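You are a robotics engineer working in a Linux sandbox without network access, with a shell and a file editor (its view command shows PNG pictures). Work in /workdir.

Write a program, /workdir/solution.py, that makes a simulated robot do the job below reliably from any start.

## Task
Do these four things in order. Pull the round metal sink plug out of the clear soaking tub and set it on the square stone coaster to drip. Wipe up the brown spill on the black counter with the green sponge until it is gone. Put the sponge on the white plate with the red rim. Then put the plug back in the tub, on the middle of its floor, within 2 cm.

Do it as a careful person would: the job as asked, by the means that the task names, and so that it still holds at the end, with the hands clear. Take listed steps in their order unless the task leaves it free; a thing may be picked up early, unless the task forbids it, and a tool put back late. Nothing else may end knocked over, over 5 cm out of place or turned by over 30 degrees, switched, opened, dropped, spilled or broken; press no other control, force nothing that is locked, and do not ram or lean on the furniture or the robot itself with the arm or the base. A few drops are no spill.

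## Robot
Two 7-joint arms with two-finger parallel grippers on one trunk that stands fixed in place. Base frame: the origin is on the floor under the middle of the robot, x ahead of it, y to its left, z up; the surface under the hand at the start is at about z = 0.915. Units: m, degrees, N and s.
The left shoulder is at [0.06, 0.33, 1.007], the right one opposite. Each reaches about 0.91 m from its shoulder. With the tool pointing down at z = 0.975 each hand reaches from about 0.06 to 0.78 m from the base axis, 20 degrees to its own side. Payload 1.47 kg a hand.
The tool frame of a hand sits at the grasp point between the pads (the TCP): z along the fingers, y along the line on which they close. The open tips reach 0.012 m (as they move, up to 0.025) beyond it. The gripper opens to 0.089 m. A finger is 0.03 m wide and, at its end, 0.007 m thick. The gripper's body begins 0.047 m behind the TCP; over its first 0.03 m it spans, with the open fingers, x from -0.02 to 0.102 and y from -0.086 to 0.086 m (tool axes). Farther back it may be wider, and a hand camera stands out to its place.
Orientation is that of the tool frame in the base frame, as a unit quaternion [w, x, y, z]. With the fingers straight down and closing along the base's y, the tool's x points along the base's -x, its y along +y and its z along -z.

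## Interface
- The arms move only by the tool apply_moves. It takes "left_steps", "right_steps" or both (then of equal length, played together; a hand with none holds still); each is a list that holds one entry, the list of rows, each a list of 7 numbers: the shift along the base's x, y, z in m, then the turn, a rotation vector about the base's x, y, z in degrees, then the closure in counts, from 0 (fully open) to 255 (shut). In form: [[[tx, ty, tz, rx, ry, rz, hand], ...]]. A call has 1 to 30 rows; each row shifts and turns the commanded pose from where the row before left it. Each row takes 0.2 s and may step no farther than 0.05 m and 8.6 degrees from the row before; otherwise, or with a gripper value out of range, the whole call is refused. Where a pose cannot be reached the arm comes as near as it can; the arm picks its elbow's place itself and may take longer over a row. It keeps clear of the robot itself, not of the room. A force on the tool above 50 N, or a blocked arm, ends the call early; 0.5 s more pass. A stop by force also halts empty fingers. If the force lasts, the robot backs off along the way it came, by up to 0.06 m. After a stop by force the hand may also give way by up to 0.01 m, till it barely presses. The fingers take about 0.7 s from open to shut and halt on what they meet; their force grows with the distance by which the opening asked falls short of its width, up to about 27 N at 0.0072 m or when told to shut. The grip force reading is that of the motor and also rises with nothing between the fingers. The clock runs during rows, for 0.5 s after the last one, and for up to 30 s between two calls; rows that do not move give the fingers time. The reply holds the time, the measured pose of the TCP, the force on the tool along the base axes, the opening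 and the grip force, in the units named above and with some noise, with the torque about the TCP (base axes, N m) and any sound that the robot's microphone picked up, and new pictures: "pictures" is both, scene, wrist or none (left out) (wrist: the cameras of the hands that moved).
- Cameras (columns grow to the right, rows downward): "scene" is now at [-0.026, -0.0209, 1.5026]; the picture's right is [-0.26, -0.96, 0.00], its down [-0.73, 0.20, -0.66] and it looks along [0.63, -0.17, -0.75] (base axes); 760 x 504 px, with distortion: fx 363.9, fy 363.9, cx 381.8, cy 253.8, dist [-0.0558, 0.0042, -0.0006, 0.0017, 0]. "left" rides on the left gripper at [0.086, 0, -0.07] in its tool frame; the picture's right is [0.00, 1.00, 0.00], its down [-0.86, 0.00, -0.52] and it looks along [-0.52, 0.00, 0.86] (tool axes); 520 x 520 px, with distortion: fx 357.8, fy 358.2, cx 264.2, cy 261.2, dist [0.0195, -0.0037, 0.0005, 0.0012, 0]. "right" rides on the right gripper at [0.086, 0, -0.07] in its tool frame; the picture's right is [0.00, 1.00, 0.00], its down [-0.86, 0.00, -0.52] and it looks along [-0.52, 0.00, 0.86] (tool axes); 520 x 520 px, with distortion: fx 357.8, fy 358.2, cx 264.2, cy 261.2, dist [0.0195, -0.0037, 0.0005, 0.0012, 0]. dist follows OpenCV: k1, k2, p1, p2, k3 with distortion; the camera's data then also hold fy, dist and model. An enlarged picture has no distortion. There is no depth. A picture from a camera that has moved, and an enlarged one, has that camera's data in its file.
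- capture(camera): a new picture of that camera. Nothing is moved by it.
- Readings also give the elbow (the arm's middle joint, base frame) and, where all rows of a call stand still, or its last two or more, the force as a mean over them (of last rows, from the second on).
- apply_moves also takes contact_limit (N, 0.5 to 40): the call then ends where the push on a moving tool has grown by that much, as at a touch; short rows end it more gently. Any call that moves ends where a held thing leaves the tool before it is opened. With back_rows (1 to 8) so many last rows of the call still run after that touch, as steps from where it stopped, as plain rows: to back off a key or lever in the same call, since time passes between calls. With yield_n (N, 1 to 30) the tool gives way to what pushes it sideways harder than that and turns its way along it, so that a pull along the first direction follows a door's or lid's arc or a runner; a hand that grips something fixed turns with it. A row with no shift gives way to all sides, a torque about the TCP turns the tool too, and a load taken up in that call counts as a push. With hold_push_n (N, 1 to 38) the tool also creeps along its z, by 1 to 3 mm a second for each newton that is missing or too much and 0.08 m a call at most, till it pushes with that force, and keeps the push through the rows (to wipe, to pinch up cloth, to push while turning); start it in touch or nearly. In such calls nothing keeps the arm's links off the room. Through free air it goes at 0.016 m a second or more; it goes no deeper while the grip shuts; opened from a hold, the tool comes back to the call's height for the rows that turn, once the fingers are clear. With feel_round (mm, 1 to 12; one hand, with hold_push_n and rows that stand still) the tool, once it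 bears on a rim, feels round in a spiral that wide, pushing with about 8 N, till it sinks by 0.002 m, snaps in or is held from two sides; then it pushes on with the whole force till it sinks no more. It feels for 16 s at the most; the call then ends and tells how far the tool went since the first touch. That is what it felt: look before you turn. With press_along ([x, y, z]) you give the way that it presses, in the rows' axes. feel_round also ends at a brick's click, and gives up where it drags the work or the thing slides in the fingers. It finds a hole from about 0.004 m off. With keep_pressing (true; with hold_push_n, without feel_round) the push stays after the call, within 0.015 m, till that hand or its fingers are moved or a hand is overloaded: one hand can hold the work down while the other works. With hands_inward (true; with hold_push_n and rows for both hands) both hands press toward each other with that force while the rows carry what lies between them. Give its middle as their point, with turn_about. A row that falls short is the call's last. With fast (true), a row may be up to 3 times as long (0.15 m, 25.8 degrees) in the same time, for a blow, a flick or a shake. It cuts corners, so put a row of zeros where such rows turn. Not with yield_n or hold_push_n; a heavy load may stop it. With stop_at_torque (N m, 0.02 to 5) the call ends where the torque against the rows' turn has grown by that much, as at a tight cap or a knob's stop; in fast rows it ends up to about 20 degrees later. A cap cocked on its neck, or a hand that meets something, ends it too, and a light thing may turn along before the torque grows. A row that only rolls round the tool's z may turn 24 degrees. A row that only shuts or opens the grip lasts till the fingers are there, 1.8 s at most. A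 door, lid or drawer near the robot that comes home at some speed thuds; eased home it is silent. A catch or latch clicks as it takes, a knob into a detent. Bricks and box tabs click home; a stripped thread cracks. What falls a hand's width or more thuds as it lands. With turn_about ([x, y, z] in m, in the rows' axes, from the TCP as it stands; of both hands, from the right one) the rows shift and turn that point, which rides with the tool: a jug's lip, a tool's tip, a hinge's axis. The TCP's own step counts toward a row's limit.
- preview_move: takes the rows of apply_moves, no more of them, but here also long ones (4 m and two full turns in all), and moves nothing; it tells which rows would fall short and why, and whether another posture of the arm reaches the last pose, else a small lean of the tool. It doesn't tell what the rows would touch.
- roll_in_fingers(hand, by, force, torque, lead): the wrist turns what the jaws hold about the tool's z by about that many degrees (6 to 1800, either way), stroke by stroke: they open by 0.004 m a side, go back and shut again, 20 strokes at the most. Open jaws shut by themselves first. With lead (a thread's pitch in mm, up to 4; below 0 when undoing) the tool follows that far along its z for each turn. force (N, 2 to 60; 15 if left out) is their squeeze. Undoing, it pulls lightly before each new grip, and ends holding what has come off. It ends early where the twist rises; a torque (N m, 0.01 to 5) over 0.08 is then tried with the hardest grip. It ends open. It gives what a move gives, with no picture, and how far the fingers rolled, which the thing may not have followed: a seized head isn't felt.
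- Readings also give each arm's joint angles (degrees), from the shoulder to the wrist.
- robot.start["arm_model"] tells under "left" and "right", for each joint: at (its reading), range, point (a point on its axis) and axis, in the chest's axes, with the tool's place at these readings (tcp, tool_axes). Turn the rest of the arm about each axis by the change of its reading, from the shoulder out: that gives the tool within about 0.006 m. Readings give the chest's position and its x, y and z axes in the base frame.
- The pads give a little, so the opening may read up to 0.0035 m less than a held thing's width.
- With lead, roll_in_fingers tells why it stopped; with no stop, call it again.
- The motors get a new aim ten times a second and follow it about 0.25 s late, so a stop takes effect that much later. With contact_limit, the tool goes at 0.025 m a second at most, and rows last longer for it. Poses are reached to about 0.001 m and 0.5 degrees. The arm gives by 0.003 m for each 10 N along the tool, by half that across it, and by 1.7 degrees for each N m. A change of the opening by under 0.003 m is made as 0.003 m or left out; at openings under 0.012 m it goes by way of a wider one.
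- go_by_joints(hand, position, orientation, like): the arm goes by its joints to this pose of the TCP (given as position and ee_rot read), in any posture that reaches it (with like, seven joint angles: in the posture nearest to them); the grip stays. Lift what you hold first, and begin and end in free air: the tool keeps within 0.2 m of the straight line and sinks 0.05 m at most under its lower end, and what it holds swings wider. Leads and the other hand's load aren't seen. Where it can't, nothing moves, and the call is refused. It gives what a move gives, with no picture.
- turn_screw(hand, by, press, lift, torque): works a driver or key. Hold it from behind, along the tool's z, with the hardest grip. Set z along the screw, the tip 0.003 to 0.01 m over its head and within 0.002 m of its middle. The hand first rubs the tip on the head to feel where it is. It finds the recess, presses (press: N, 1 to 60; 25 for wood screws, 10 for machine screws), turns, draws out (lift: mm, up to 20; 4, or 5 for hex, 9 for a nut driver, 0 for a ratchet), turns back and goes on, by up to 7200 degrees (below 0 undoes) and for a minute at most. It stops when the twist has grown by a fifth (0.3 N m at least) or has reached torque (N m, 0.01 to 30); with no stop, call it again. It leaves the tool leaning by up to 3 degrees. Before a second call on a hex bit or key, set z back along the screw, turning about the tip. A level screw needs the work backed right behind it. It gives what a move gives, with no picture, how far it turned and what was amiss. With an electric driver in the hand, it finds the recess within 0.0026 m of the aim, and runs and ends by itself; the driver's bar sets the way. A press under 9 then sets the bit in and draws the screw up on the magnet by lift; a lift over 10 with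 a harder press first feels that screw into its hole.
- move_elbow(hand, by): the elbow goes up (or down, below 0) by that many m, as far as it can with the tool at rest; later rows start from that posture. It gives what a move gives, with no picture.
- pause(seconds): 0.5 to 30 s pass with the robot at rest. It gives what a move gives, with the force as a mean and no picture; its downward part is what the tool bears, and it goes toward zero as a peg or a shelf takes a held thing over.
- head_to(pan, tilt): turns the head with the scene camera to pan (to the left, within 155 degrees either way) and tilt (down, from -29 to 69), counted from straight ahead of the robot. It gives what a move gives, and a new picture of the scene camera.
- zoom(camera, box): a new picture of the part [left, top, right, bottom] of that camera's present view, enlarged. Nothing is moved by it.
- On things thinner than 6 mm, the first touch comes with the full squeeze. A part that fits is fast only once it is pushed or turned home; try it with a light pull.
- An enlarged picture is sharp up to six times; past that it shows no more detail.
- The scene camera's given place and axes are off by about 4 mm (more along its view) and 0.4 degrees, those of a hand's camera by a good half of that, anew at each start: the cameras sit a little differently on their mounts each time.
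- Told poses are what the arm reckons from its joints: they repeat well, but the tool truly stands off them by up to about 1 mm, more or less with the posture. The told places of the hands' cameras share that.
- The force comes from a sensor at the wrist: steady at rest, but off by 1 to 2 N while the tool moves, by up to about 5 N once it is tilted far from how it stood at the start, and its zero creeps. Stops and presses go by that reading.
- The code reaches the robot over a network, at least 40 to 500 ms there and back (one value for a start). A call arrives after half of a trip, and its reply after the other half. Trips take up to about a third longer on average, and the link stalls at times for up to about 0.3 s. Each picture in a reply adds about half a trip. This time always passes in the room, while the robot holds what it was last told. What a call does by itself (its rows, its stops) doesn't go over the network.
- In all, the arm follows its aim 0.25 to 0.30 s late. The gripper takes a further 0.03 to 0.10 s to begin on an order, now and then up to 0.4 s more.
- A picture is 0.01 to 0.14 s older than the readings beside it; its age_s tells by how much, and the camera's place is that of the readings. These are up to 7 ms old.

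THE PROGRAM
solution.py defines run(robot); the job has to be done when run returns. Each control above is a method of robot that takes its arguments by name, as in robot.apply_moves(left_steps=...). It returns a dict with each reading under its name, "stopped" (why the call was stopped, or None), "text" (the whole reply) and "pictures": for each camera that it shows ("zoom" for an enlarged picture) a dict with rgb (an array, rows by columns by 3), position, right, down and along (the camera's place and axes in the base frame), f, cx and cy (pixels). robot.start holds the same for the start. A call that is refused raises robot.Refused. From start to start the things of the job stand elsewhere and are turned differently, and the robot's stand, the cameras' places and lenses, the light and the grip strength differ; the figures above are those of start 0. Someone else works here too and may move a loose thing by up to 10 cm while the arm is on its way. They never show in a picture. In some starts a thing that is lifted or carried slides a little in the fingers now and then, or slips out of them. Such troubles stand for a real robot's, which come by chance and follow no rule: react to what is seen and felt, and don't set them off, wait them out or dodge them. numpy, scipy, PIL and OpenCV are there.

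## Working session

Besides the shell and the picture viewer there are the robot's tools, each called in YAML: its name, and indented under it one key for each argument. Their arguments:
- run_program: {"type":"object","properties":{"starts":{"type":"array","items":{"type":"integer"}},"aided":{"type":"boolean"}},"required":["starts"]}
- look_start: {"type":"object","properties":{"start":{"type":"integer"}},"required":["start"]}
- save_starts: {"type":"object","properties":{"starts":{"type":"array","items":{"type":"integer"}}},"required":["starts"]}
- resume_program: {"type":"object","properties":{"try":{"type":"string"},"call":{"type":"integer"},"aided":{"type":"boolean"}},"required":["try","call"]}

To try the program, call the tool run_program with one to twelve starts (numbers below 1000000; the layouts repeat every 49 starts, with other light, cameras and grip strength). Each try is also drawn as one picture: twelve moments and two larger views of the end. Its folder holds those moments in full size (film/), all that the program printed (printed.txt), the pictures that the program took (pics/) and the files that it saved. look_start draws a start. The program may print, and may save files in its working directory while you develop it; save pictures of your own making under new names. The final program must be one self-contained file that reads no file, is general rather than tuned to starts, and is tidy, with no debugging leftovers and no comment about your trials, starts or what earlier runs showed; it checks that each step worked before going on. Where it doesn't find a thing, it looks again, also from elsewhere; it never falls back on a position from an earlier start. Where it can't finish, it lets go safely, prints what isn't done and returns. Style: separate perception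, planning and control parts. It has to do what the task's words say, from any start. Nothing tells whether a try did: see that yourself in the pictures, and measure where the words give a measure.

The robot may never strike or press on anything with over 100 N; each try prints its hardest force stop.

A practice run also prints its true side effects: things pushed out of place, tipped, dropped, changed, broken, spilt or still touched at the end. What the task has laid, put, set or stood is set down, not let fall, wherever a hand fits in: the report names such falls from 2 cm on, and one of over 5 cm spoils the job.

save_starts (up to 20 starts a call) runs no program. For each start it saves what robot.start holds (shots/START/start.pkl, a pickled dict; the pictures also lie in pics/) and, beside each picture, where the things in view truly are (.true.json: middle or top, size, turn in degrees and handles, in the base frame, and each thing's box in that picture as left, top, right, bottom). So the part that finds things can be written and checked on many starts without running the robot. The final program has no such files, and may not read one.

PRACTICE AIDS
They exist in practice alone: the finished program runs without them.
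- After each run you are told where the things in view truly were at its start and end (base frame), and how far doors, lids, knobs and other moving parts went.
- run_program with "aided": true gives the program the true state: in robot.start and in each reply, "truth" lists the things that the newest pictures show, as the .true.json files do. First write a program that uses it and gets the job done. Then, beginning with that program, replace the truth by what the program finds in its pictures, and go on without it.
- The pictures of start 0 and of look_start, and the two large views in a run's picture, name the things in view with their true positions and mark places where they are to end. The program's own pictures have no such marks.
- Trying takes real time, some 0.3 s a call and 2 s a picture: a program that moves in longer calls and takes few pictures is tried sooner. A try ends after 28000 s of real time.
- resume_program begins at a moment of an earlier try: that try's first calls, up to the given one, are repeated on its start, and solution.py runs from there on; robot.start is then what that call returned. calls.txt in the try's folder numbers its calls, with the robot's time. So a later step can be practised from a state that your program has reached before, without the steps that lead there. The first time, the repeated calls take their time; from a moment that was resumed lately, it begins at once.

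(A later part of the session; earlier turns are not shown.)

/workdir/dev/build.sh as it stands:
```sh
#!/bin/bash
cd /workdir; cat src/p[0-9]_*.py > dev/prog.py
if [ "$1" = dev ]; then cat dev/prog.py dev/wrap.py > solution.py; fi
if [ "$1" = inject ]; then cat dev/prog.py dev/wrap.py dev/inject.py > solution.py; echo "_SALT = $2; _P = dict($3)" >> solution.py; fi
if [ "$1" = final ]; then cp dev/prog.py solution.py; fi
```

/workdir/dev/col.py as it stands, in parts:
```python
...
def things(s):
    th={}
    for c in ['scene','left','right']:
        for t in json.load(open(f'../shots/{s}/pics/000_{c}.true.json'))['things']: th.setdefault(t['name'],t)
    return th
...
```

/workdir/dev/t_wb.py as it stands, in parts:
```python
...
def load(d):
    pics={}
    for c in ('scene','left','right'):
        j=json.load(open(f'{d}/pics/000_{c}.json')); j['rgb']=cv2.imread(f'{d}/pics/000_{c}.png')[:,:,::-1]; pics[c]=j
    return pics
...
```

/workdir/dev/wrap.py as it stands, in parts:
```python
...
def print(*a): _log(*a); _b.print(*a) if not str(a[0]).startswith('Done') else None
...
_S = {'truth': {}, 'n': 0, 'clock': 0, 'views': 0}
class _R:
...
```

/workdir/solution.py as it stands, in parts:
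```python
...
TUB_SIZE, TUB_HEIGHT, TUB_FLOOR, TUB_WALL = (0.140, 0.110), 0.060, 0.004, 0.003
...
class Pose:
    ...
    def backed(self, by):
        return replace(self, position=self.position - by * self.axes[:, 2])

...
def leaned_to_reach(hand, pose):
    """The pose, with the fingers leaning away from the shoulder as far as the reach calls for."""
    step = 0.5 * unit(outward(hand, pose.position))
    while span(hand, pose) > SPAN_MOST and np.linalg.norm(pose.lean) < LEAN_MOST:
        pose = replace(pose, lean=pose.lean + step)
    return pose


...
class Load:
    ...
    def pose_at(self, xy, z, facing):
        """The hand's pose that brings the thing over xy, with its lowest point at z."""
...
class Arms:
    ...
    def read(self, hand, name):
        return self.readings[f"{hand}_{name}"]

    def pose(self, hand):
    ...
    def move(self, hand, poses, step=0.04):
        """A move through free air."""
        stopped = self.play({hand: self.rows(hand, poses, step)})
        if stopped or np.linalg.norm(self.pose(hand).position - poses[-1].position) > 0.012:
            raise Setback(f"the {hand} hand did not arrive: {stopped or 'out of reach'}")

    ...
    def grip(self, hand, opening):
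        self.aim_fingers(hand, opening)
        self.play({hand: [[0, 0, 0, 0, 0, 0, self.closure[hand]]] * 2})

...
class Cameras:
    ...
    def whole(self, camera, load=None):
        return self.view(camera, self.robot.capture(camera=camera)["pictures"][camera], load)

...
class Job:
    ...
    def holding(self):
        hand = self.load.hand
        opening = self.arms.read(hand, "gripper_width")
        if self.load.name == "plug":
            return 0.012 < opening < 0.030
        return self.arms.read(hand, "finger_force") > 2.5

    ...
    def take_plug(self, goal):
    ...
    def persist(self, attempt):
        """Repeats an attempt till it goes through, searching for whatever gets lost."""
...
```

View /workdir/dev/m1.png

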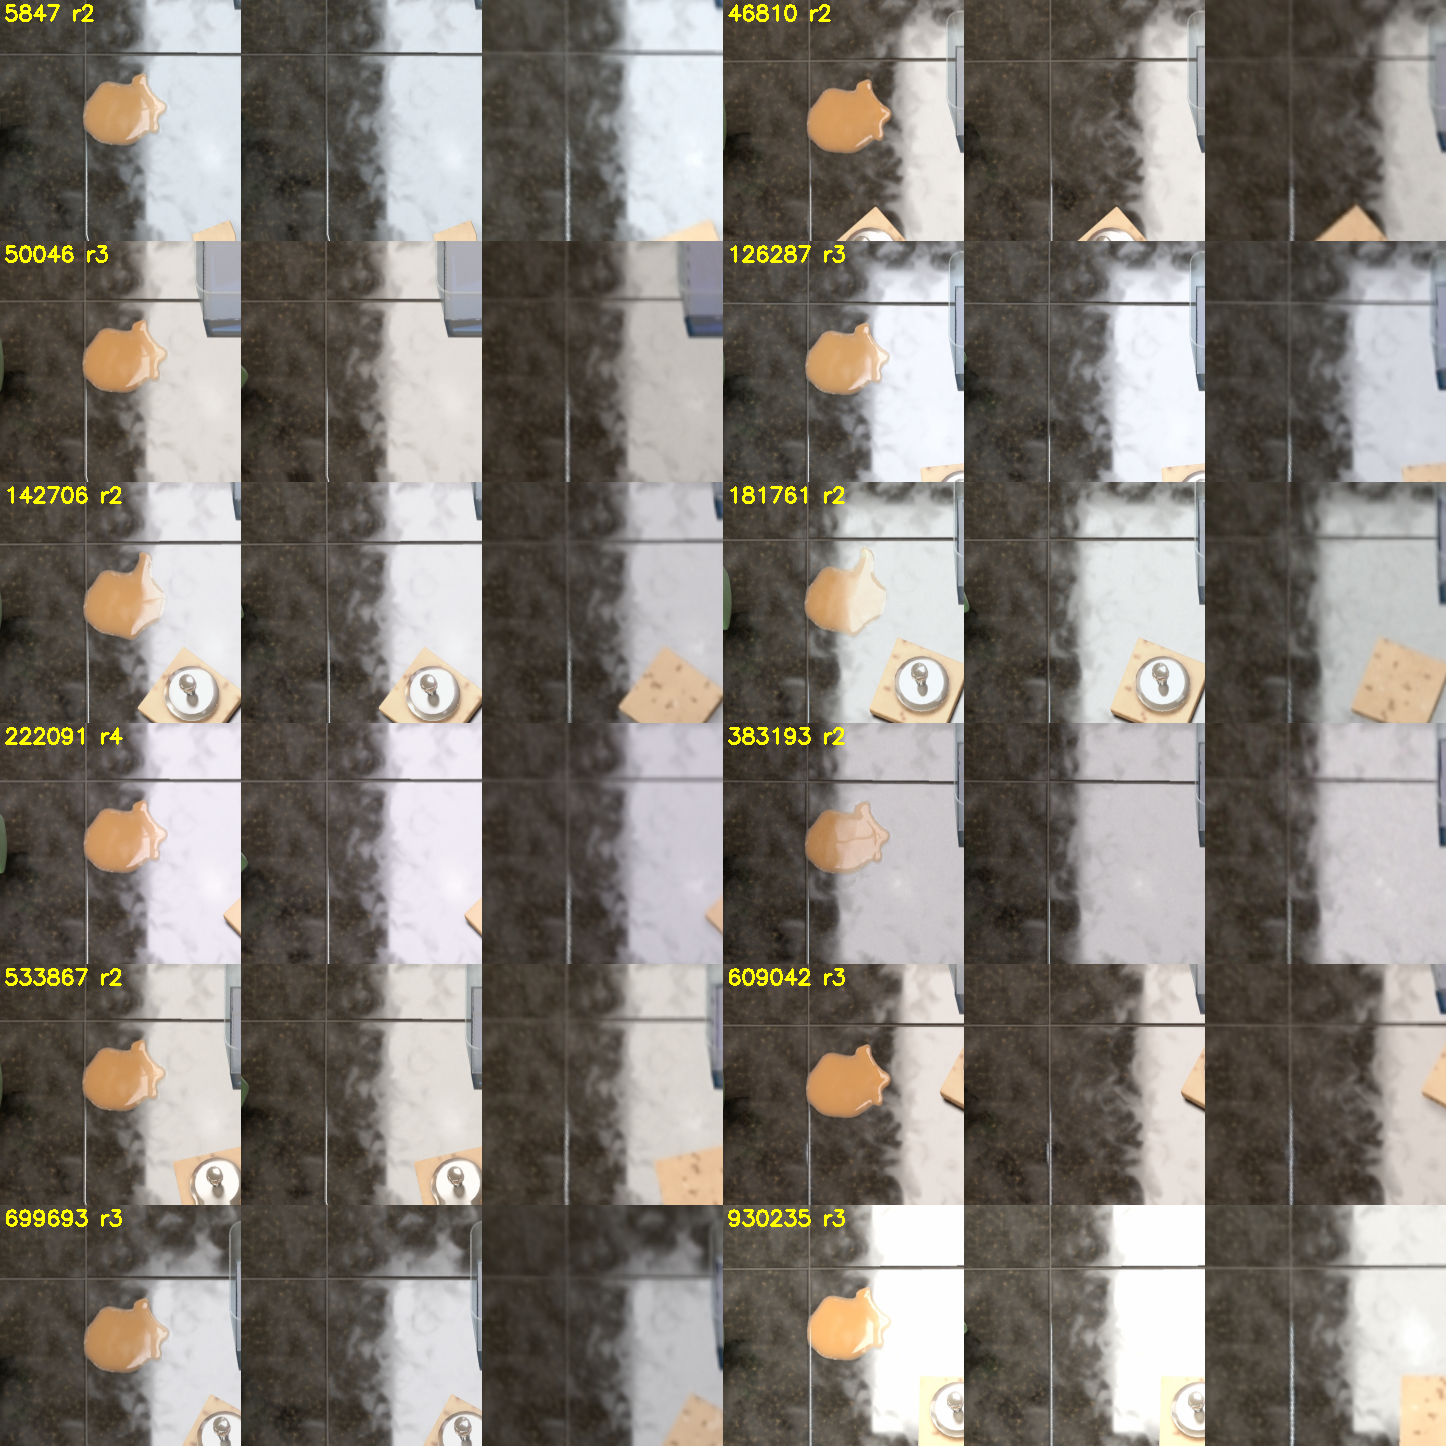

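run_program:
  starts: [266290,407705,248701,907115,169470,836263,743654,786726,112095,368317,586515,461517]

```text
start 266290: the program ran to its end; ended at 212 s after 93 calls; force stops 0; side effects: none; picture: runs/044_start266290/film.png
truly, at the start (base frame, m): plug middle [0.5, -0.016, 0.932], turned -90.0 degrees; travertine coaster middle [0.361, 0.099, 0.919], turned -72.0 degrees; green sponge middle [0.68, 0.23, 0.93]; side plate middle [0.288, -0.265, 0.925], turned 17.0 degrees; soak tub top [0.5, -0.016, 0.919], turned -90.0 degrees; soaking tub middle [0.5, -0.016, 0.945], turned -90.0 degrees; nut dish middle [0.54, -0.246, 0.938], turned -90.0 degrees; pecan in its shell middle [0.545, -0.385, 0.931], turned -90.0 degrees; pecan in its shell middle [0.545, -0.417, 0.931], turned -83.0 degrees
truly, at the end (base frame, m): plug middle [0.5, -0.014, 0.932], turned -91.0 degrees; travertine coaster middle [0.361, 0.099, 0.919], turned -72.0 degrees; green sponge middle [0.288, -0.265, 0.936]; side plate middle [0.288, -0.265, 0.925], turned 17.0 degrees; soak tub top [0.5, -0.016, 0.919], turned -90.0 degrees
truly, parts that move: citrus press lever turns from 0 (shut) to 92 (open) degrees: 0 at the start, 0 to 0 on the way, 0 at the end
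Done: finding the things.
Done: setting the plug on the coaster.
Done: wiping up the spill.
Done: putting the sponge on the plate.
Done: putting the plug back in the tub.
Done: checking the result.

start 407705: the program ran to its end; ended at 252 s after 95 calls; force stops 0; side effects: none; picture: runs/044_start407705/film.png
truly, at the start (base frame, m): plug middle [0.5, -0.074, 0.932], turned -90.0 degrees; travertine coaster middle [0.232, 0.162, 0.919], turned -47.0 degrees; green sponge middle [0.68, 0.18, 0.93]; side plate middle [0.262, -0.257, 0.925], turned -95.0 degrees; soak tub top [0.5, -0.074, 0.919], turned -90.0 degrees; soaking tub middle [0.5, -0.074, 0.945], turned -90.0 degrees; nut dish middle [0.54, -0.304, 0.938], turned -90.0 degrees; pecan in its shell middle [0.545, -0.435, 0.931], turned -90.0 degrees; pecan in its shell middle [0.545, -0.467, 0.931], turned -83.0 degrees
truly, at the end (base frame, m): plug middle [0.496, -0.07, 0.932], turned -93.0 degrees; travertine coaster middle [0.232, 0.162, 0.919], turned -47.0 degrees; green sponge middle [0.26, -0.257, 0.936]; side plate middle [0.262, -0.257, 0.925], turned -95.0 degrees; soak tub top [0.5, -0.074, 0.919], turned -90.0 degrees
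truly, parts that move: citrus press lever turns from 0 (shut) to 92 (open) degrees: 0 at the start, 0 to 0 on the way, 0 at the end
Done: finding the things.
Done: setting the plug on the coaster.
Done: wiping up the spill.
Done: putting the sponge on the plate.
Done: putting the plug back in the tub.
Done: checking the result.

start 248701: the program ran to its end; ended at 256 s after 103 calls; force stops 0; side effects: none; picture: runs/044_start248701/film.png
truly, at the start (base frame, m): plug middle [0.556, 0.02, 0.932], turned -90.0 degrees; travertine coaster middle [0.319, 0.125, 0.919], turned -47.0 degrees; green sponge middle [0.78, 0.23, 0.93]; side plate middle [0.361, -0.333, 0.925], turned 86.0 degrees; soak tub top [0.556, 0.02, 0.919], turned -90.0 degrees; soaking tub middle [0.556, 0.02, 0.945], turned -90.0 degrees; nut dish middle [0.596, -0.21, 0.938], turned -90.0 degrees
truly, at the end (base frame, m): plug middle [0.556, 0.017, 0.932], turned -89.0 degrees; travertine coaster middle [0.319, 0.125, 0.919], turned -47.0 degrees; green sponge middle [0.359, -0.334, 0.936]; side plate middle [0.361, -0.333, 0.925], turned 86.0 degrees; soak tub top [0.556, 0.02, 0.919], turned -90.0 degrees
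truly, parts that move: citrus press lever turns from 0 (shut) to 92 (open) degrees: 0 at the start, 0 to 0 on the way, 0 at the end
Done: finding the things.
Done: setting the plug on the coaster.
Done: wiping up the spill.
Done: putting the sponge on the plate.
Done: putting the plug back in the tub.
Done: checking the result.

start 907115: the program ran to its end; ended at 252 s after 90 calls; force stops 0; side effects: none; picture: runs/044_start907115/film.png
truly, at the start (base frame, m): plug middle [0.5, 0.054, 0.932], turned -90.0 degrees; travertine coaster middle [0.226, 0.198, 0.919], turned 84.0 degrees; green sponge middle [0.68, 0.23, 0.93]; side plate middle [0.316, -0.215, 0.925], turned 16.0 degrees; soak tub top [0.5, 0.054, 0.919], turned -90.0 degrees; soaking tub middle [0.5, 0.054, 0.945], turned -90.0 degrees; nut dish middle [0.54, -0.176, 0.938], turned -90.0 degrees; pecan in its shell middle [0.545, -0.385, 0.931], turned -90.0 degrees
truly, at the end (base frame, m): plug middle [0.497, 0.057, 0.932], turned -91.0 degrees; travertine coaster middle [0.226, 0.198, 0.919], turned 85.0 degrees; green sponge middle [0.315, -0.214, 0.936]; side plate middle [0.316, -0.215, 0.925], turned 16.0 degrees; soak tub top [0.5, 0.054, 0.919], turned -90.0 degrees
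truly, parts that move: citrus press lever turns from 0 (shut) to 92 (open) degrees: 0 at the start, 0 to 0 on the way, 0 at the end
Done: finding the things.
Done: setting the plug on the coaster.
Done: wiping up the spill.
Done: putting the sponge on the plate.
Done: putting the plug back in the tub.
Done: checking the result.

start 169470: the program ran to its end; ended at 207 s after 85 calls; force stops 0; side effects: none; picture: runs/044_start169470/film.png
truly, at the start (base frame, m): plug middle [0.405, 0.07, 0.932], turned -90.0 degrees; travertine coaster middle [0.275, 0.094, 0.919], turned -172.0 degrees; green sponge middle [0.68, 0.28, 0.93]; side plate middle [0.253, -0.143, 0.925], turned 106.0 degrees; soak tub top [0.405, 0.07, 0.919], turned -90.0 degrees; nut dish middle [0.445, -0.16, 0.938], turned -90.0 degrees; soaking tub middle [0.405, 0.07, 0.945], turned -90.0 degrees; pecan in its shell middle [0.545, -0.335, 0.931], turned -90.0 degrees; pecan in its shell middle [0.545, -0.367, 0.931], turned -83.0 degrees; pecan in its shell middle [0.545, -0.399, 0.931], turned -96.0 degrees; orange half middle [0.635, -0.355, 0.939], turned -90.0 degrees
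truly, at the end (base frame, m): plug middle [0.402, 0.067, 0.932], turned -90.0 degrees; travertine coaster middle [0.275, 0.094, 0.919], turned -172.0 degrees; green sponge middle [0.252, -0.143, 0.936]; side plate middle [0.253, -0.143, 0.925], turned 106.0 degrees; soak tub top [0.405, 0.07, 0.919], turned -90.0 degrees
truly, parts that move: citrus press lever turns from 0 (shut) to 92 (open) degrees: 0 at the start, 0 to 0 on the way, 0 at the end
Done: finding the things.
Done: setting the plug on the coaster.
Done: wiping up the spill.
Done: putting the sponge on the plate.
Done: putting the plug back in the tub.
Done: checking the result.

start 836263: the program ran to its end; ended at 284 s after 139 calls; force stops 0; side effects: utility sink drain plug was dropped, not set down; plug was let fall 6 cm into its place; picture: runs/044_start836263/film.png
truly, at the start (base frame, m): plug middle [0.515, 0.07, 0.932], turned -90.0 degrees; travertine coaster middle [0.38, 0.129, 0.919], turned 117.0 degrees; green sponge middle [0.78, 0.28, 0.93]; side plate middle [0.365, -0.134, 0.925], turned -71.0 degrees; soak tub top [0.515, 0.07, 0.919], turned -90.0 degrees; soaking tub middle [0.515, 0.07, 0.945], turned -90.0 degrees; nut dish middle [0.555, -0.16, 0.938], turned -90.0 degrees; pecan in its shell middle [0.645, -0.335, 0.931], turned -90.0 degrees
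truly, at the end (base frame, m): plug middle [0.514, 0.066, 0.932], turned -28.0 degrees; travertine coaster middle [0.38, 0.128, 0.919], turned 117.0 degrees; green sponge middle [0.363, -0.134, 0.936]; side plate middle [0.365, -0.134, 0.925], turned -71.0 degrees; soak tub top [0.515, 0.07, 0.919], turned -90.0 degrees
truly, parts that move: citrus press lever turns from 0 (shut) to 92 (open) degrees: 0 at the start, 0 to 0 on the way, 0 at the end
Done: finding the things.
Done: setting the plug on the coaster.
Done: wiping up the spill.
Done: putting the sponge on the plate.
Trying again: the plug is not in the fingers.
Trying again: the plug is not in the fingers.
Done: putting the plug back in the tub.
Done: checking the result.

start 743654: the program ran to its end; ended at 237 s after 101 calls; force stops 0; side effects: none; picture: runs/044_start743654/film.png
truly, at the start (base frame, m): plug middle [0.603, 0.02, 0.932], turned -90.0 degrees; travertine coaster middle [0.466, 0.077, 0.919], turned 158.0 degrees; green sponge middle [0.73, 0.23, 0.93]; side plate middle [0.329, -0.25, 0.925], turned 147.0 degrees; soak tub top [0.603, 0.02, 0.919], turned -90.0 degrees; soaking tub middle [0.603, 0.02, 0.945], turned -90.0 degrees; nut dish middle [0.643, -0.21, 0.938], turned -90.0 degrees; pecan in its shell middle [0.595, -0.385, 0.931], turned -90.0 degrees; pecan in its shell middle [0.595, -0.417, 0.931], turned -83.0 degrees
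truly, at the end (base frame, m): plug middle [0.601, 0.018, 0.932], turned -123.0 degrees; travertine coaster middle [0.466, 0.077, 0.919], turned 158.0 degrees; green sponge middle [0.327, -0.25, 0.936]; side plate middle [0.329, -0.25, 0.925], turned 147.0 degrees; soak tub top [0.603, 0.02, 0.919], turned -90.0 degrees
truly, parts that move: citrus press lever turns from 0 (shut) to 92 (open) degrees: 0 at the start, 0 to 0 on the way, 0 at the end
Done: finding the things.
Done: setting the plug on the coaster.
Done: wiping up the spill.
Done: putting the sponge on the plate.
Done: putting the plug back in the tub.
Done: checking the result.

start 786726: the program ran to its end; ended at 227 s after 96 calls; force stops 0; side effects: none; picture: runs/044_start786726/film.png
truly, at the start (base frame, m): plug middle [0.458, 0.07, 0.932], turned -90.0 degrees; travertine coaster middle [0.275, 0.122, 0.919], turned 159.0 degrees; green sponge middle [0.73, 0.28, 0.93]; side plate middle [0.331, -0.133, 0.925], turned 0.0 degrees; soak tub top [0.458, 0.07, 0.919], turned -90.0 degrees; soaking tub middle [0.458, 0.07, 0.945], turned -90.0 degrees; nut dish middle [0.498, -0.16, 0.938], turned -90.0 degrees
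truly, at the end (base frame, m): plug middle [0.453, 0.064, 0.932], turned -89.0 degrees; travertine coaster middle [0.275, 0.122, 0.919], turned 159.0 degrees; green sponge middle [0.326, -0.136, 0.936]; side plate middle [0.331, -0.133, 0.925], turned 0.0 degrees; soak tub top [0.458, 0.07, 0.919], turned -90.0 degrees
truly, parts that move: citrus press lever turns from 0 (shut) to 92 (open) degrees: 0 at the start, 0 to 0 on the way, 0 at the end
Done: finding the things.
Done: setting the plug on the coaster.
Done: wiping up the spill.
Done: putting the sponge on the plate.
Done: putting the plug back in the tub.
Done: checking the result.

start 112095: the program ran to its end; ended at 268 s after 112 calls; force stops 0; side effects: none; picture: runs/044_start112095/film.png
truly, at the start (base frame, m): plug middle [0.447, 0.07, 0.932], turned -90.0 degrees; travertine coaster middle [0.276, 0.178, 0.919], turned 157.0 degrees; green sponge middle [0.73, 0.28, 0.93]; side plate middle [0.316, -0.302, 0.925], turned -91.0 degrees; soak tub top [0.447, 0.07, 0.919], turned -90.0 degrees; soaking tub middle [0.447, 0.07, 0.945], turned -90.0 degrees; nut dish middle [0.487, -0.16, 0.938], turned -90.0 degrees
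truly, at the end (base frame, m): plug middle [0.446, 0.073, 0.932], turned -126.0 degrees; travertine coaster middle [0.275, 0.179, 0.919], turned 156.0 degrees; green sponge middle [0.317, -0.303, 0.936]; side plate middle [0.316, -0.302, 0.925], turned -91.0 degrees; soak tub top [0.447, 0.07, 0.919], turned -90.0 degrees
truly, parts that move: citrus press lever turns from 0 (shut) to 92 (open) degrees: 0 at the start, 0 to 0 on the way, 0 at the end
Done: finding the things.
Trying again: the plug is not in the fingers.
Done: setting the plug on the coaster.
Done: wiping up the spill.
Done: putting the sponge on the plate.
Done: putting the plug back in the tub.
Done: checking the result.

start 368317: the program ran to its end; ended at 272 s after 98 calls; force stops 0; side effects: none; picture: runs/044_start368317/film.png
truly, at the start (base frame, m): plug middle [0.731, 0.07, 0.932], turned -90.0 degrees; travertine coaster middle [0.465, 0.055, 0.919], turned -64.0 degrees; green sponge middle [0.88, 0.28, 0.93]; side plate middle [0.521, -0.204, 0.925], turned -57.0 degrees; soak tub top [0.731, 0.07, 0.919], turned -90.0 degrees
truly, at the end (base frame, m): plug middle [0.733, 0.071, 0.932], turned -92.0 degrees; travertine coaster middle [0.465, 0.055, 0.919], turned -64.0 degrees; green sponge middle [0.525, -0.202, 0.936]; side plate middle [0.521, -0.204, 0.925], turned -57.0 degrees; soak tub top [0.731, 0.07, 0.919], turned -90.0 degrees
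Done: finding the things.
Done: setting the plug on the coaster.
Done: wiping up the spill.
Done: putting the sponge on the plate.
Done: putting the plug back in the tub.
Done: checking the result.

start 586515: the program ran to its end; ended at 211 s after 94 calls; force stops 0; side effects: none; picture: runs/044_start586515/film.png
truly, at the start (base frame, m): plug middle [0.658, 0.07, 0.932], turned -90.0 degrees; travertine coaster middle [0.243, 0.093, 0.919], turned 120.0 degrees; green sponge middle [0.68, 0.28, 0.93]; side plate middle [0.347, -0.165, 0.925], turned 123.0 degrees; soak tub top [0.658, 0.07, 0.919], turned -90.0 degrees
truly, at the end (base frame, m): plug middle [0.658, 0.069, 0.932], turned -91.0 degrees; travertine coaster middle [0.243, 0.093, 0.919], turned 120.0 degrees; green sponge middle [0.345, -0.167, 0.936]; side plate middle [0.347, -0.165, 0.925], turned 123.0 degrees; soak tub top [0.658, 0.07, 0.919], turned -90.0 degrees
truly, parts that move: citrus press lever turns from 0 (shut) to 92 (open) degrees: 0 at the start, 0 to 0 on the way, 0 at the end; pecan cracker lever turns from 0 (shut) to 92 (open) degrees: 0 at the start, 0 to 0 on the way, 0 at the end
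Done: finding the things.
Done: setting the plug on the coaster.
Done: wiping up the spill.
Done: putting the sponge on the plate.
Done: putting the plug back in the tub.
Done: checking the result.

start 461517: the program ran to its end; ended at 195 s after 84 calls; force stops 0; side effects: none; picture: runs/044_start461517/film.png
truly, at the start (base frame, m): plug middle [0.432, -0.03, 0.932], turned -90.0 degrees; travertine coaster middle [0.274, 0.088, 0.919], turned -147.0 degrees; green sponge middle [0.68, 0.18, 0.93]; side plate middle [0.266, -0.251, 0.925], turned -3.0 degrees; soak tub top [0.432, -0.03, 0.919], turned -90.0 degrees; soaking tub middle [0.432, -0.03, 0.945], turned -90.0 degrees; nut dish middle [0.472, -0.26, 0.938], turned -90.0 degrees; pecan in its shell middle [0.545, -0.435, 0.931], turned -90.0 degrees
truly, at the end (base frame, m): plug middle [0.429, -0.032, 0.932], turned -89.0 degrees; travertine coaster middle [0.274, 0.088, 0.919], turned -147.0 degrees; green sponge middle [0.264, -0.254, 0.936]; side plate middle [0.266, -0.251, 0.925], turned -3.0 degrees; soak tub top [0.432, -0.03, 0.919], turned -90.0 degrees
truly, parts that move: citrus press lever turns from 0 (shut) to 92 (open) degrees: 0 at the start, 0 to 0 on the way, 0 at the end
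Done: finding the things.
Done: setting the plug on the coaster.
Done: wiping up the spill.
Done: putting the sponge on the plate.
Done: putting the plug back in the tub.
Done: checking the result.
```

```bash
cd /workdir/dev; d=../runs/044_start836263; tail -62 $d/calls.txt | tr '\n' ';'; echo; python3 - <<'E'
import json,glob,os,cv2,numpy as np
d='../runs/044_start836263/pics/'
fs=sorted(glob.glob(d+'*.json'))[-20:]
ims=[]
for f in fs:
    j=json.load(open(f)); print(os.path.basename(f),np.round(j['position'],3))
    im=cv2.resize(cv2.imread(f[:-5]+'.png'),(300,300)); cv2.putText(im,os.path.basename(f)[:-5],(4,20),0,0.7,(0,255,255),2); ims.append(im)
cv2.imwrite('m2.png',np.vstack([np.hstack(ims[i:i+5]) for i in range(0,20,5)]))
E
```

```text
78 178.0 s apply_moves;79 184.7 s apply_moves;80 186.2 s apply_moves;81 187.3 s apply_moves;82 189.1 s apply_moves;83 189.3 s capture;84 191.6 s zoom;85 192.0 s capture;86 196.8 s apply_moves;87 202.5 s apply_moves;88 202.6 s zoom;89 204.5 s apply_moves;90 208.1 s apply_moves;91 209.6 s apply_moves;92 211.5 s apply_moves;93 211.6 s zoom;94 216.3 s apply_moves;95 216.4 s zoom;96 219.0 s apply_moves;97 219.1 s zoom;98 220.8 s apply_moves;99 224.8 s apply_moves;100 226.3 s apply_moves;101 226.4 s capture;102 226.6 s capture;103 228.4 s apply_moves;104 229.3 s apply_moves;105 229.4 s capture;106 231.0 s apply_moves;107 232.4 s apply_moves;108 232.5 s zoom;109 234.1 s apply_moves;110 234.2 s zoom;111 235.5 s apply_moves;112 239.6 s apply_moves;113 240.8 s apply_moves;114 241.0 s capture;115 241.1 s capture;116 242.1 s capture;117 244.1 s apply_moves;118 246.1 s apply_moves;119 247.6 s apply_moves;120 247.7 s zoom;121 251.2 s apply_moves;122 251.3 s zoom;123 252.6 s apply_moves;124 256.8 s apply_moves;125 258.3 s apply_moves;126 258.4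 s capture;127 258.6 s capture;128 259.7 s capture;129 261.7 s apply_moves;130 262.5 s apply_moves;131 262.6 s zoom;132 265.7 s apply_moves;133 271.6 s apply_moves;134 272.8 s apply_moves;135 274.7 s apply_moves;136 274.8 s zoom;137 281.6 s apply_moves;138 281.8 s capture;139 283.9 s zoom;
117_zoom.json [ 0.411 -0.207  1.14 ]
120_zoom.json [0.45  0.077 1.137]
122_zoom.json [0.451 0.077 1.077]
126_left.json [0.451 0.076 1.027]
127_scene.json [-0.026  0.     1.498]
130_left.json [0.463 0.06  1.05 ]
133_zoom.json [0.5   0.044 1.128]
135_zoom.json [0.474 0.043 1.077]
140_left.json [0.474 0.043 1.028]
141_scene.json [-0.026  0.     1.498]
142_left.json [0.474 0.043 1.028]
146_zoom.json [0.586 0.026 1.132]
148_zoom.json [0.587 0.025 1.072]
153_left.json [0.587 0.026 1.023]
154_scene.json [-0.026  0.     1.498]
155_left.json [0.587 0.026 1.023]
158_zoom.json [0.586 0.023 1.103]
164_zoom.json [0.586 0.025 1.141]
166_scene.json [-0.026  0.     1.498]
167_zoom.json [-0.026  0.     1.498]
```

View /workdir/dev/m2.png

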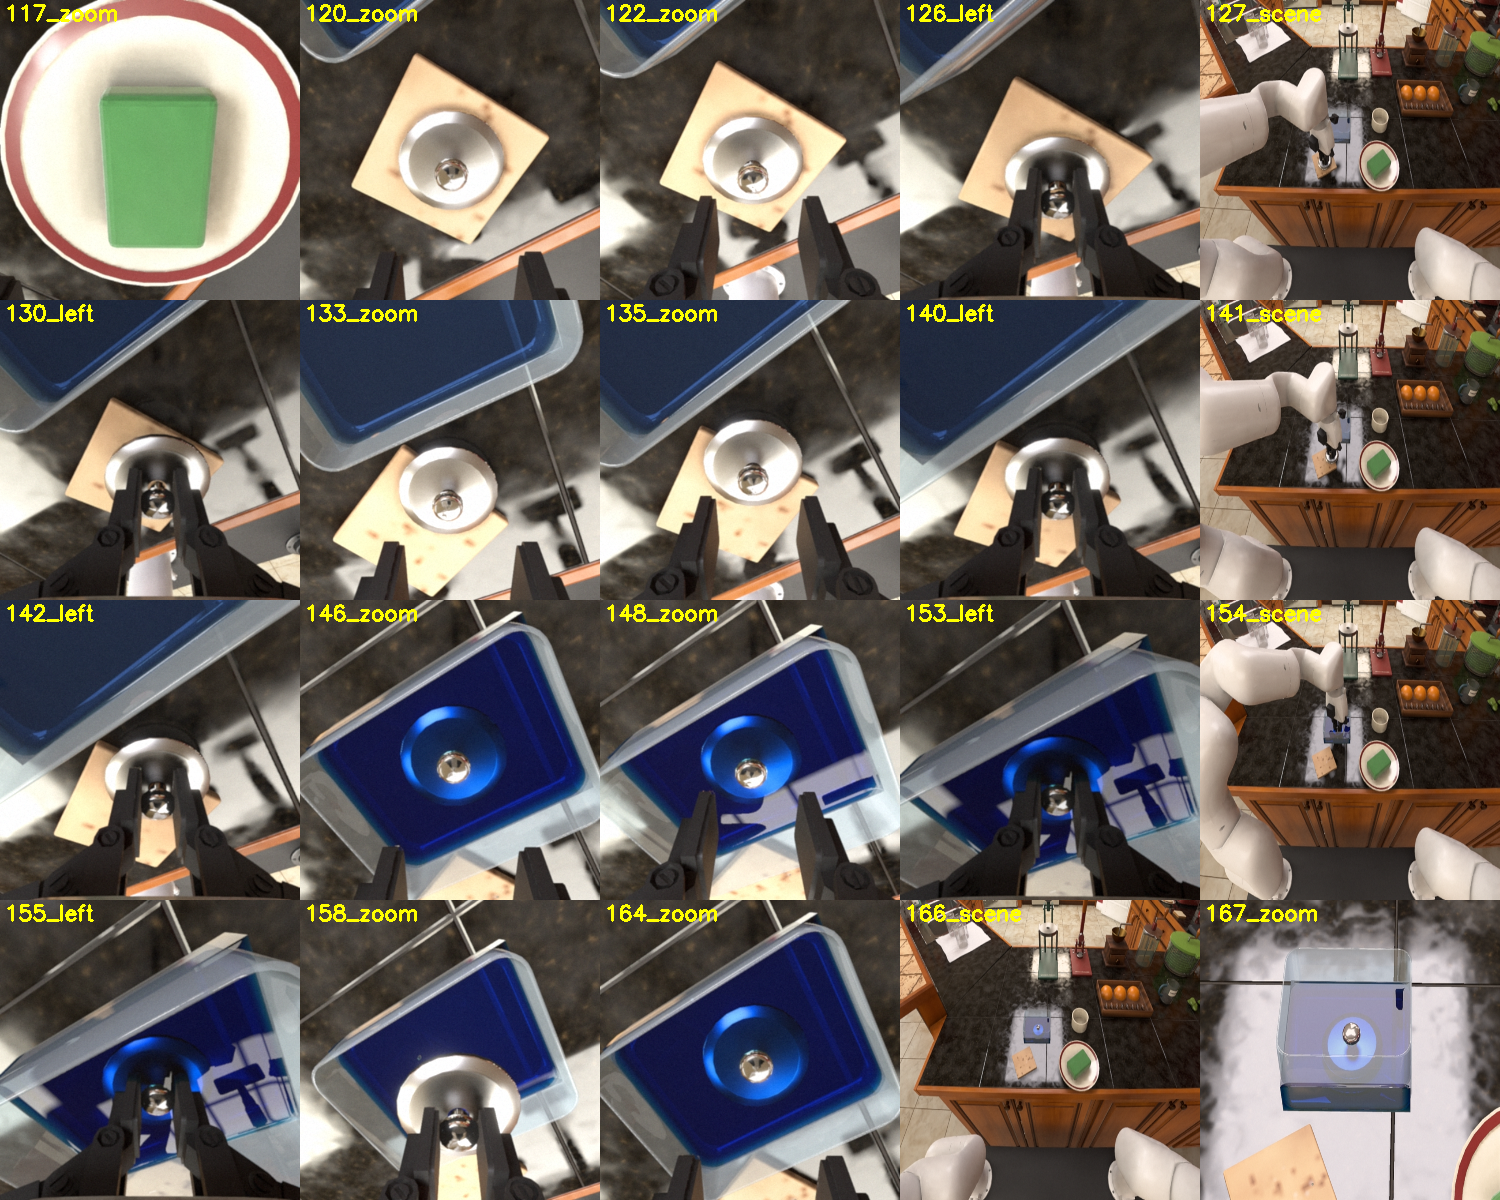

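```bash
cd /workdir; cat > dev/probe.py <<'E'
def run(robot):
    print("\n".join(l for l in robot.start["text"].split("\n") if not l.startswith(("right", "chest", "head", "left_joint", "left_elbow", "left joints"))))
    robot.pause(seconds=1)
    for camera in ("left", "scene"):
        r = robot.capture(camera=camera)
        print([t for t in r.get("truth", []) if "plug" in t["name"]])
E
cp dev/probe.py solution.py
```

```text
(no output)
```

resume_program:
  try: "044_start836263"
  call: 106
  aided: true

```text
start 836263: the program ran to its end; ended at 233 s after 3 calls; force stops 0; side effects: utility sink drain plug was dropped, not set down; plug was let fall 5 cm into its place; picture: runs/045_start836263/film.png
truly, at the start (base frame, m): plug middle [0.515, 0.07, 0.932], turned -90.0 degrees; travertine coaster middle [0.38, 0.129, 0.919], turned 117.0 degrees; green sponge middle [0.78, 0.28, 0.93]; side plate middle [0.365, -0.134, 0.925], turned -71.0 degrees; soak tub top [0.515, 0.07, 0.919], turned -90.0 degrees; soaking tub middle [0.515, 0.07, 0.945], turned -90.0 degrees; nut dish middle [0.555, -0.16, 0.938], turned -90.0 degrees; pecan in its shell middle [0.645, -0.335, 0.931], turned -90.0 degrees
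truly, at the end (base frame, m): plug middle [0.403, 0.094, 0.937], turned -42.0 degrees; travertine coaster middle [0.38, 0.129, 0.919], turned 117.0 degrees; green sponge middle [0.363, -0.134, 0.936]; side plate middle [0.365, -0.134, 0.925], turned -71.0 degrees; soak tub top [0.515, 0.07, 0.919], turned -90.0 degrees; soaking tub middle [0.515, 0.07, 0.945], turned -90.0 degrees; nut dish middle [0.555, -0.16, 0.938], turned -90.0 degrees
truly, parts that move: citrus press lever turns from 0 (shut) to 92 (open) degrees: 0 at the start, 0 to 0 on the way, 0 at the end
clock: 231.0
left_position: [0.4221, 0.0798, 1.0332]
left_ee_rot: [-0.004, 0.962, -0.272, 0.0]
left_force: [-0.3, 0.0, -0.2]
left_torque: [0.0, -0.03, 0.02]
left_gripper_width: 0.0
left_finger_force: 22.9
stopped in row 5 (left hand): the held thing left the tool; the commanded pose is now the measured one
[{'name': 'plug', 'centre': [0.403, 0.094, 0.937], 'size': [0.068, 0.068, 0.027], 'yaw': -42.0, 'tilt': 0, 'foot_top_z': [0.924, 0.951], 'handles': [[0.403, 0.094, 0.946]]}]
[{'name': 'plug', 'centre': [0.403, 0.094, 0.937], 'size': [0.068, 0.068, 0.027], 'yaw': -42.0, 'tilt': 0, 'foot_top_z': [0.924, 0.951], 'handles': [[0.403, 0.094, 0.946]]}]
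```

resume_program:
  try: "044_start836263"
  call: 117
  aided: true

```text
start 836263: the program ran to its end; ended at 246 s after 3 calls; force stops 0; side effects: utility sink drain plug is still touched; plug was let fall 5 cm into its place; picture: runs/046_start836263/film.png
truly, at the start (base frame, m): plug middle [0.515, 0.07, 0.932], turned -90.0 degrees; travertine coaster middle [0.38, 0.129, 0.919], turned 117.0 degrees; green sponge middle [0.78, 0.28, 0.93]; side plate middle [0.365, -0.134, 0.925], turned -71.0 degrees; soak tub top [0.515, 0.07, 0.919], turned -90.0 degrees; soaking tub middle [0.515, 0.07, 0.945], turned -90.0 degrees; nut dish middle [0.555, -0.16, 0.938], turned -90.0 degrees; pecan in its shell middle [0.645, -0.335, 0.931], turned -90.0 degrees
truly, at the end (base frame, m): plug middle [0.4, 0.091, 1.012], turned -42.0 degrees; travertine coaster middle [0.38, 0.128, 0.919], turned 117.0 degrees; green sponge middle [0.363, -0.134, 0.936]; side plate middle [0.365, -0.134, 0.925], turned -71.0 degrees; soaking tub middle [0.515, 0.07, 0.945], turned -90.0 degrees; nut dish middle [0.555, -0.16, 0.938], turned -90.0 degrees
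clock: 244.1
left_position: [0.4017, 0.0909, 1.0321]
left_ee_rot: [0.0, 0.955, -0.296, -0.001]
left_force: [-0.3, 0.0, -0.8]
left_torque: [0.0, -0.04, 0.0]
left_gripper_width: 0.0204
left_finger_force: 28.1
[{'name': 'plug', 'centre': [0.4, 0.091, 1.012], 'size': [0.068, 0.068, 0.027], 'yaw': -42.0, 'tilt': 0, 'foot_top_z': [0.999, 1.026], 'handles': [[0.4, 0.091, 1.021]]}]
[{'name': 'plug', 'centre': [0.4, 0.091, 1.012], 'size': [0.068, 0.068, 0.027], 'yaw': -42.0, 'tilt': 0, 'foot_top_z': [0.999, 1.026], 'handles': [[0.4, 0.091, 1.021]]}]
```

resume_program:
  try: "044_start836263"
  call: 118
  aided: true

```text
start 836263: the program ran to its end; ended at 248 s after 3 calls; force stops 0; side effects: utility sink drain plug is still touched; picture: runs/047_start836263/film.png
truly, at the start (base frame, m): plug middle [0.515, 0.07, 0.932], turned -90.0 degrees; travertine coaster middle [0.38, 0.129, 0.919], turned 117.0 degrees; green sponge middle [0.78, 0.28, 0.93]; side plate middle [0.365, -0.134, 0.925], turned -71.0 degrees; soak tub top [0.515, 0.07, 0.919], turned -90.0 degrees; soaking tub middle [0.515, 0.07, 0.945], turned -90.0 degrees; nut dish middle [0.555, -0.16, 0.938], turned -90.0 degrees; pecan in its shell middle [0.645, -0.335, 0.931], turned -90.0 degrees
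truly, at the end (base frame, m): plug middle [0.512, 0.07, 1.012], turned -37.0 degrees; travertine coaster middle [0.38, 0.128, 0.919], turned 117.0 degrees; green sponge middle [0.363, -0.134, 0.936]; side plate middle [0.365, -0.134, 0.925], turned -71.0 degrees; soak tub top [0.515, 0.07, 0.919], turned -90.0 degrees; soaking tub middle [0.515, 0.07, 0.945], turned -90.0 degrees; nut dish middle [0.555, -0.16, 0.938], turned -90.0 degrees; pecan in its shell middle [0.645, -0.335, 0.931], turned -90.0 degrees
clock: 245.9
left_position: [0.5135, 0.0688, 1.032]
left_ee_rot: [-0.001, 0.965, -0.261, -0.003]
left_force: [-0.5, -0.1, -0.7]
left_torque: [0.0, -0.08, 0.01]
left_gripper_width: 0.0204
left_finger_force: 28.1
[{'name': 'plug', 'centre': [0.512, 0.07, 1.012], 'size': [0.068, 0.068, 0.027], 'yaw': -37.0, 'tilt': 0, 'foot_top_z': [0.999, 1.026], 'handles': [[0.512, 0.07, 1.021]]}]
[{'name': 'plug', 'centre': [0.512, 0.07, 1.012], 'size': [0.068, 0.068, 0.027], 'yaw': -37.0, 'tilt': 0, 'foot_top_z': [0.999, 1.026], 'handles': [[0.512, 0.07, 1.021]]}]
```

```bash
cd /workdir; cp dev/final_v3.py solution.py
```

```text
(no output)
```

```bash
cd /workdir; cmp solution.py dev/final_v3.py && echo final in place; cat dev/inject.py | head -50; cd dev; python3 t_final.py '044_*'
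```

```text
final in place

# ---- injected troubles (development only) ----
def _inject(job):
    seed = int(abs(job.robot.start['left_position'][0] * 1e4 + job.robot.start['right_position'][1] * 1e5)) + _SALT
    rng = np.random.default_rng(seed)
    def shift(low=0.04): return rng.uniform(low, 0.10) * unit(rng.uniform(0, 360))
    def valid(name, d):
        t = job.things[name]; xy = t.xy + d
        return job.terrain.inside[job.terrain.chart.index(xy)] > 0.05 and all(o.gap(xy) > MODELS[name].radius * 0.75 for o in job.others(name, 'plug')) and job.terrain.chart.gap_to(job.terrain.clutter)[job.terrain.chart.index(xy)] > MODELS[name].radius * 0.75
    def pick(name, low=0.04):
        for _ in range(50):
            d = shift(low)
            if valid(name, d): return d
        return np.zeros(2)
    done = set()
    def once(key, p):
        if key in done: return False
        done.add(key); return rng.random() < p
    close_in, deliver, set_down, take, review, move = job.close_in, job.deliver, job.set_down, job.take, job.review, job.arms.move
    def _close_in(hand, name, g):
        base = job.base_of(name)
        if once(('close', name, base), _P['close']):
            who = base or name; d = pick(who); _log('   INJECT belief', who, np.round(d, 3))
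            job.note(replace(job.things[who], xy=job.things[who].xy + d)); job.surveyed.pop(who, None)
        return close_in(hand, name, g)
    def _deliver(base, tol):
        if once(('deliver', base), _P['deliver']):
            def _review():
                review(); job.review = review; d = pick(base); _log('   INJECT belief', base, np.round(d, 3))
                job.things[base] = replace(job.things[base], xy=job.things[base].xy + d); job.surveyed.pop(base, None)
            job.review = _review
        return deliver(base, tol)
    def _take(hand, name, grasp, opening):
        if name == 'sponge' and once(('take', name), _P['take']):
            d = shift(0.015) * 0.6; _log('   INJECT grasp', name, np.round(d, 3))
            job.things[name] = replace(job.things[name], xy=job.things[name].xy + d)
            grasp = leaned_to_reach(hand, replace(grasp, position=grasp.position + [*d, 0])); move(hand, [leaned_to_reach(hand, grasp.backed(0.06))])
        return take(hand, name, grasp, opening)
    def _set_down(xy, z):
        load = job.load; base = [t.name for t in job.others('plug', 'sponge') if t.gap(xy) < 0]
        if base and once(('set', base[0]), _P['set']):
            d = pick(base[0], 0.02); _log('   INJECT set_down', base[0], np.round(d, 3)); xy = xy + d
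            job.things[base[0]] = replace(job.things[base[0]], xy=xy)
            pose = job.arms.pose(load.hand); move(load.hand, [load.pose_at(xy, load.place(pose)[1], pose.facing)])
        return set_down(xy, z)
    drops = [0]
    def _move(hand, poses, step=0.04):
        if job.load and step == 0.025 and len(poses) > 3 and drops[0] < _P['drops'] and rng.random() < _P['drop']:
            drops[0] += 1; k = int(rng.integers(1, len(poses))); move(hand, poses[:k], step)
            _log('   INJECT drop', job.load.name, np.round(job.load.place(job.arms.pose(hand))[0], 3), round(job.load.place(job.arms.pose(hand))[1], 3))
```

View /workdir/dev/m1.png

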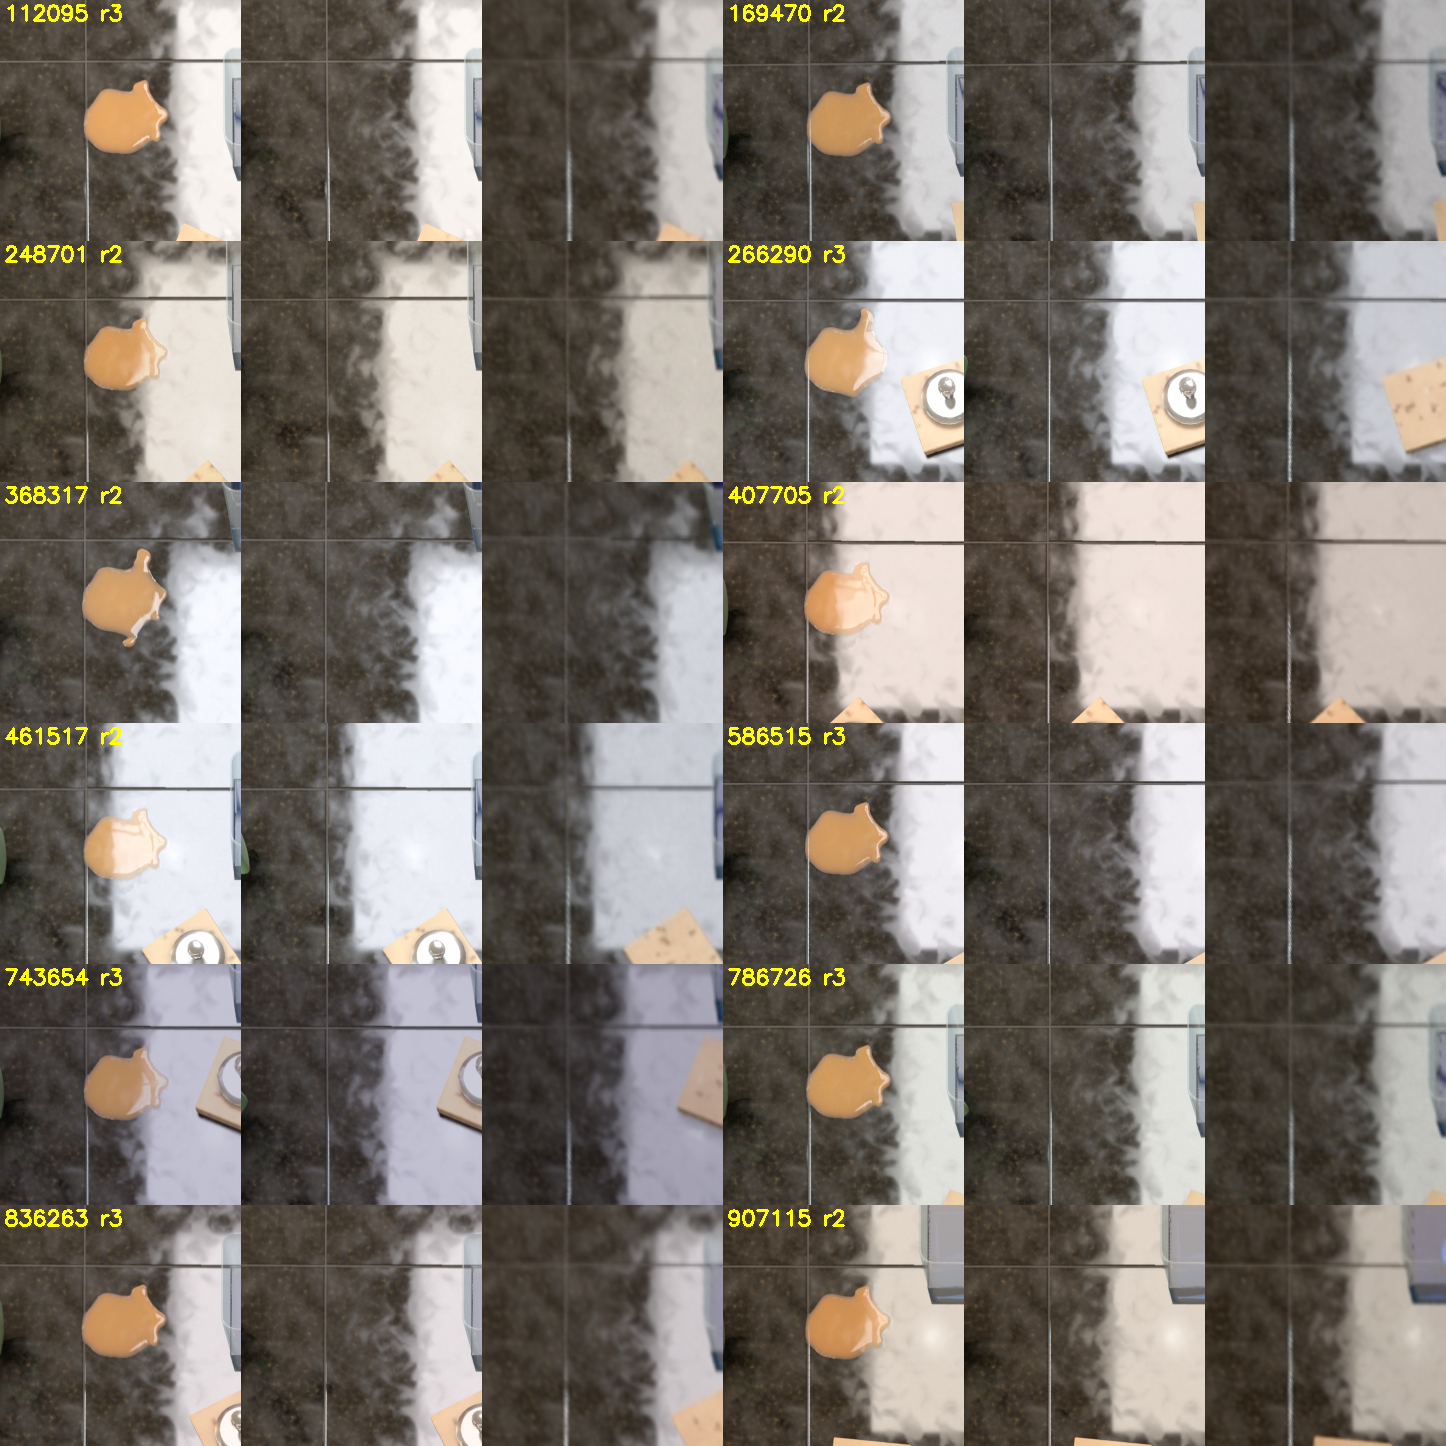

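```bash
cd /workdir/dev; python3 - <<'E'
import pickle,itertools
starts=[1,2,3,4,5,6,7,8,9,10,12,13]
keys=[tuple(pickle.load(open(f'../shots/{s}/start.pkl','rb'))['left_position']) for s in starts]
table=dict(zip(keys,itertools.product((0.0,0.03,0.045,0.06,0.07,0.08),(0.005,0.024))))
open('exp_fall.py','w').write('''
DRAIN_TIME = 0.5
def run(robot):
    table = %r
    d, g = table[min(table, key=lambda k: np.linalg.norm(np.array(k) - robot.start['left_position']))]
    job = Job(_R(robot)); job.persist(job.survey)
    job.persist(lambda: job.take_plug(job.things['coaster'].xy))
    load, tub = job.load, job.things['tub']; h = load.hand; f = job.arms.pose(h).facing
    z = tub.foot + TUB_HEIGHT + g
    job.arms.move(h, [load.pose_at(tub.xy, z, f)], 0.015)
    job.arms.move(h, [load.pose_at(tub.xy - [d, 0], z, f)], 0.015)
    job.cameras.whole(h); T = _S['truth']['plug']; print('d', d, 'gap', g, 'held', job.holding(), T['centre'], T.get('foot_top_z'), 'tilt', T['tilt'])
    job.arms.grip(h, 0.025); job.arms.grip(h, 0.0); print('opening', job.arms.read(h, 'gripper_width'))
    if job.holding():
        job.cameras.whole(h); T = _S['truth']['plug']; print('STILL HELD', T['centre'], 'tilt', T['tilt']); return
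    job.arms.move(h, [leaned_to_reach(h, job.arms.pose(h).backed(0.08))]); job.cameras.whole(h)
    T = _S['truth']['plug']; print('LANDED', np.round(np.array(T['centre'][:2]) - tub.xy, 3), T['centre'][2], 'tilt', T['tilt'])
''' % table)
E
./build.sh dev; cat exp_fall.py >> ../solution.py
```

```text
(no output)
```

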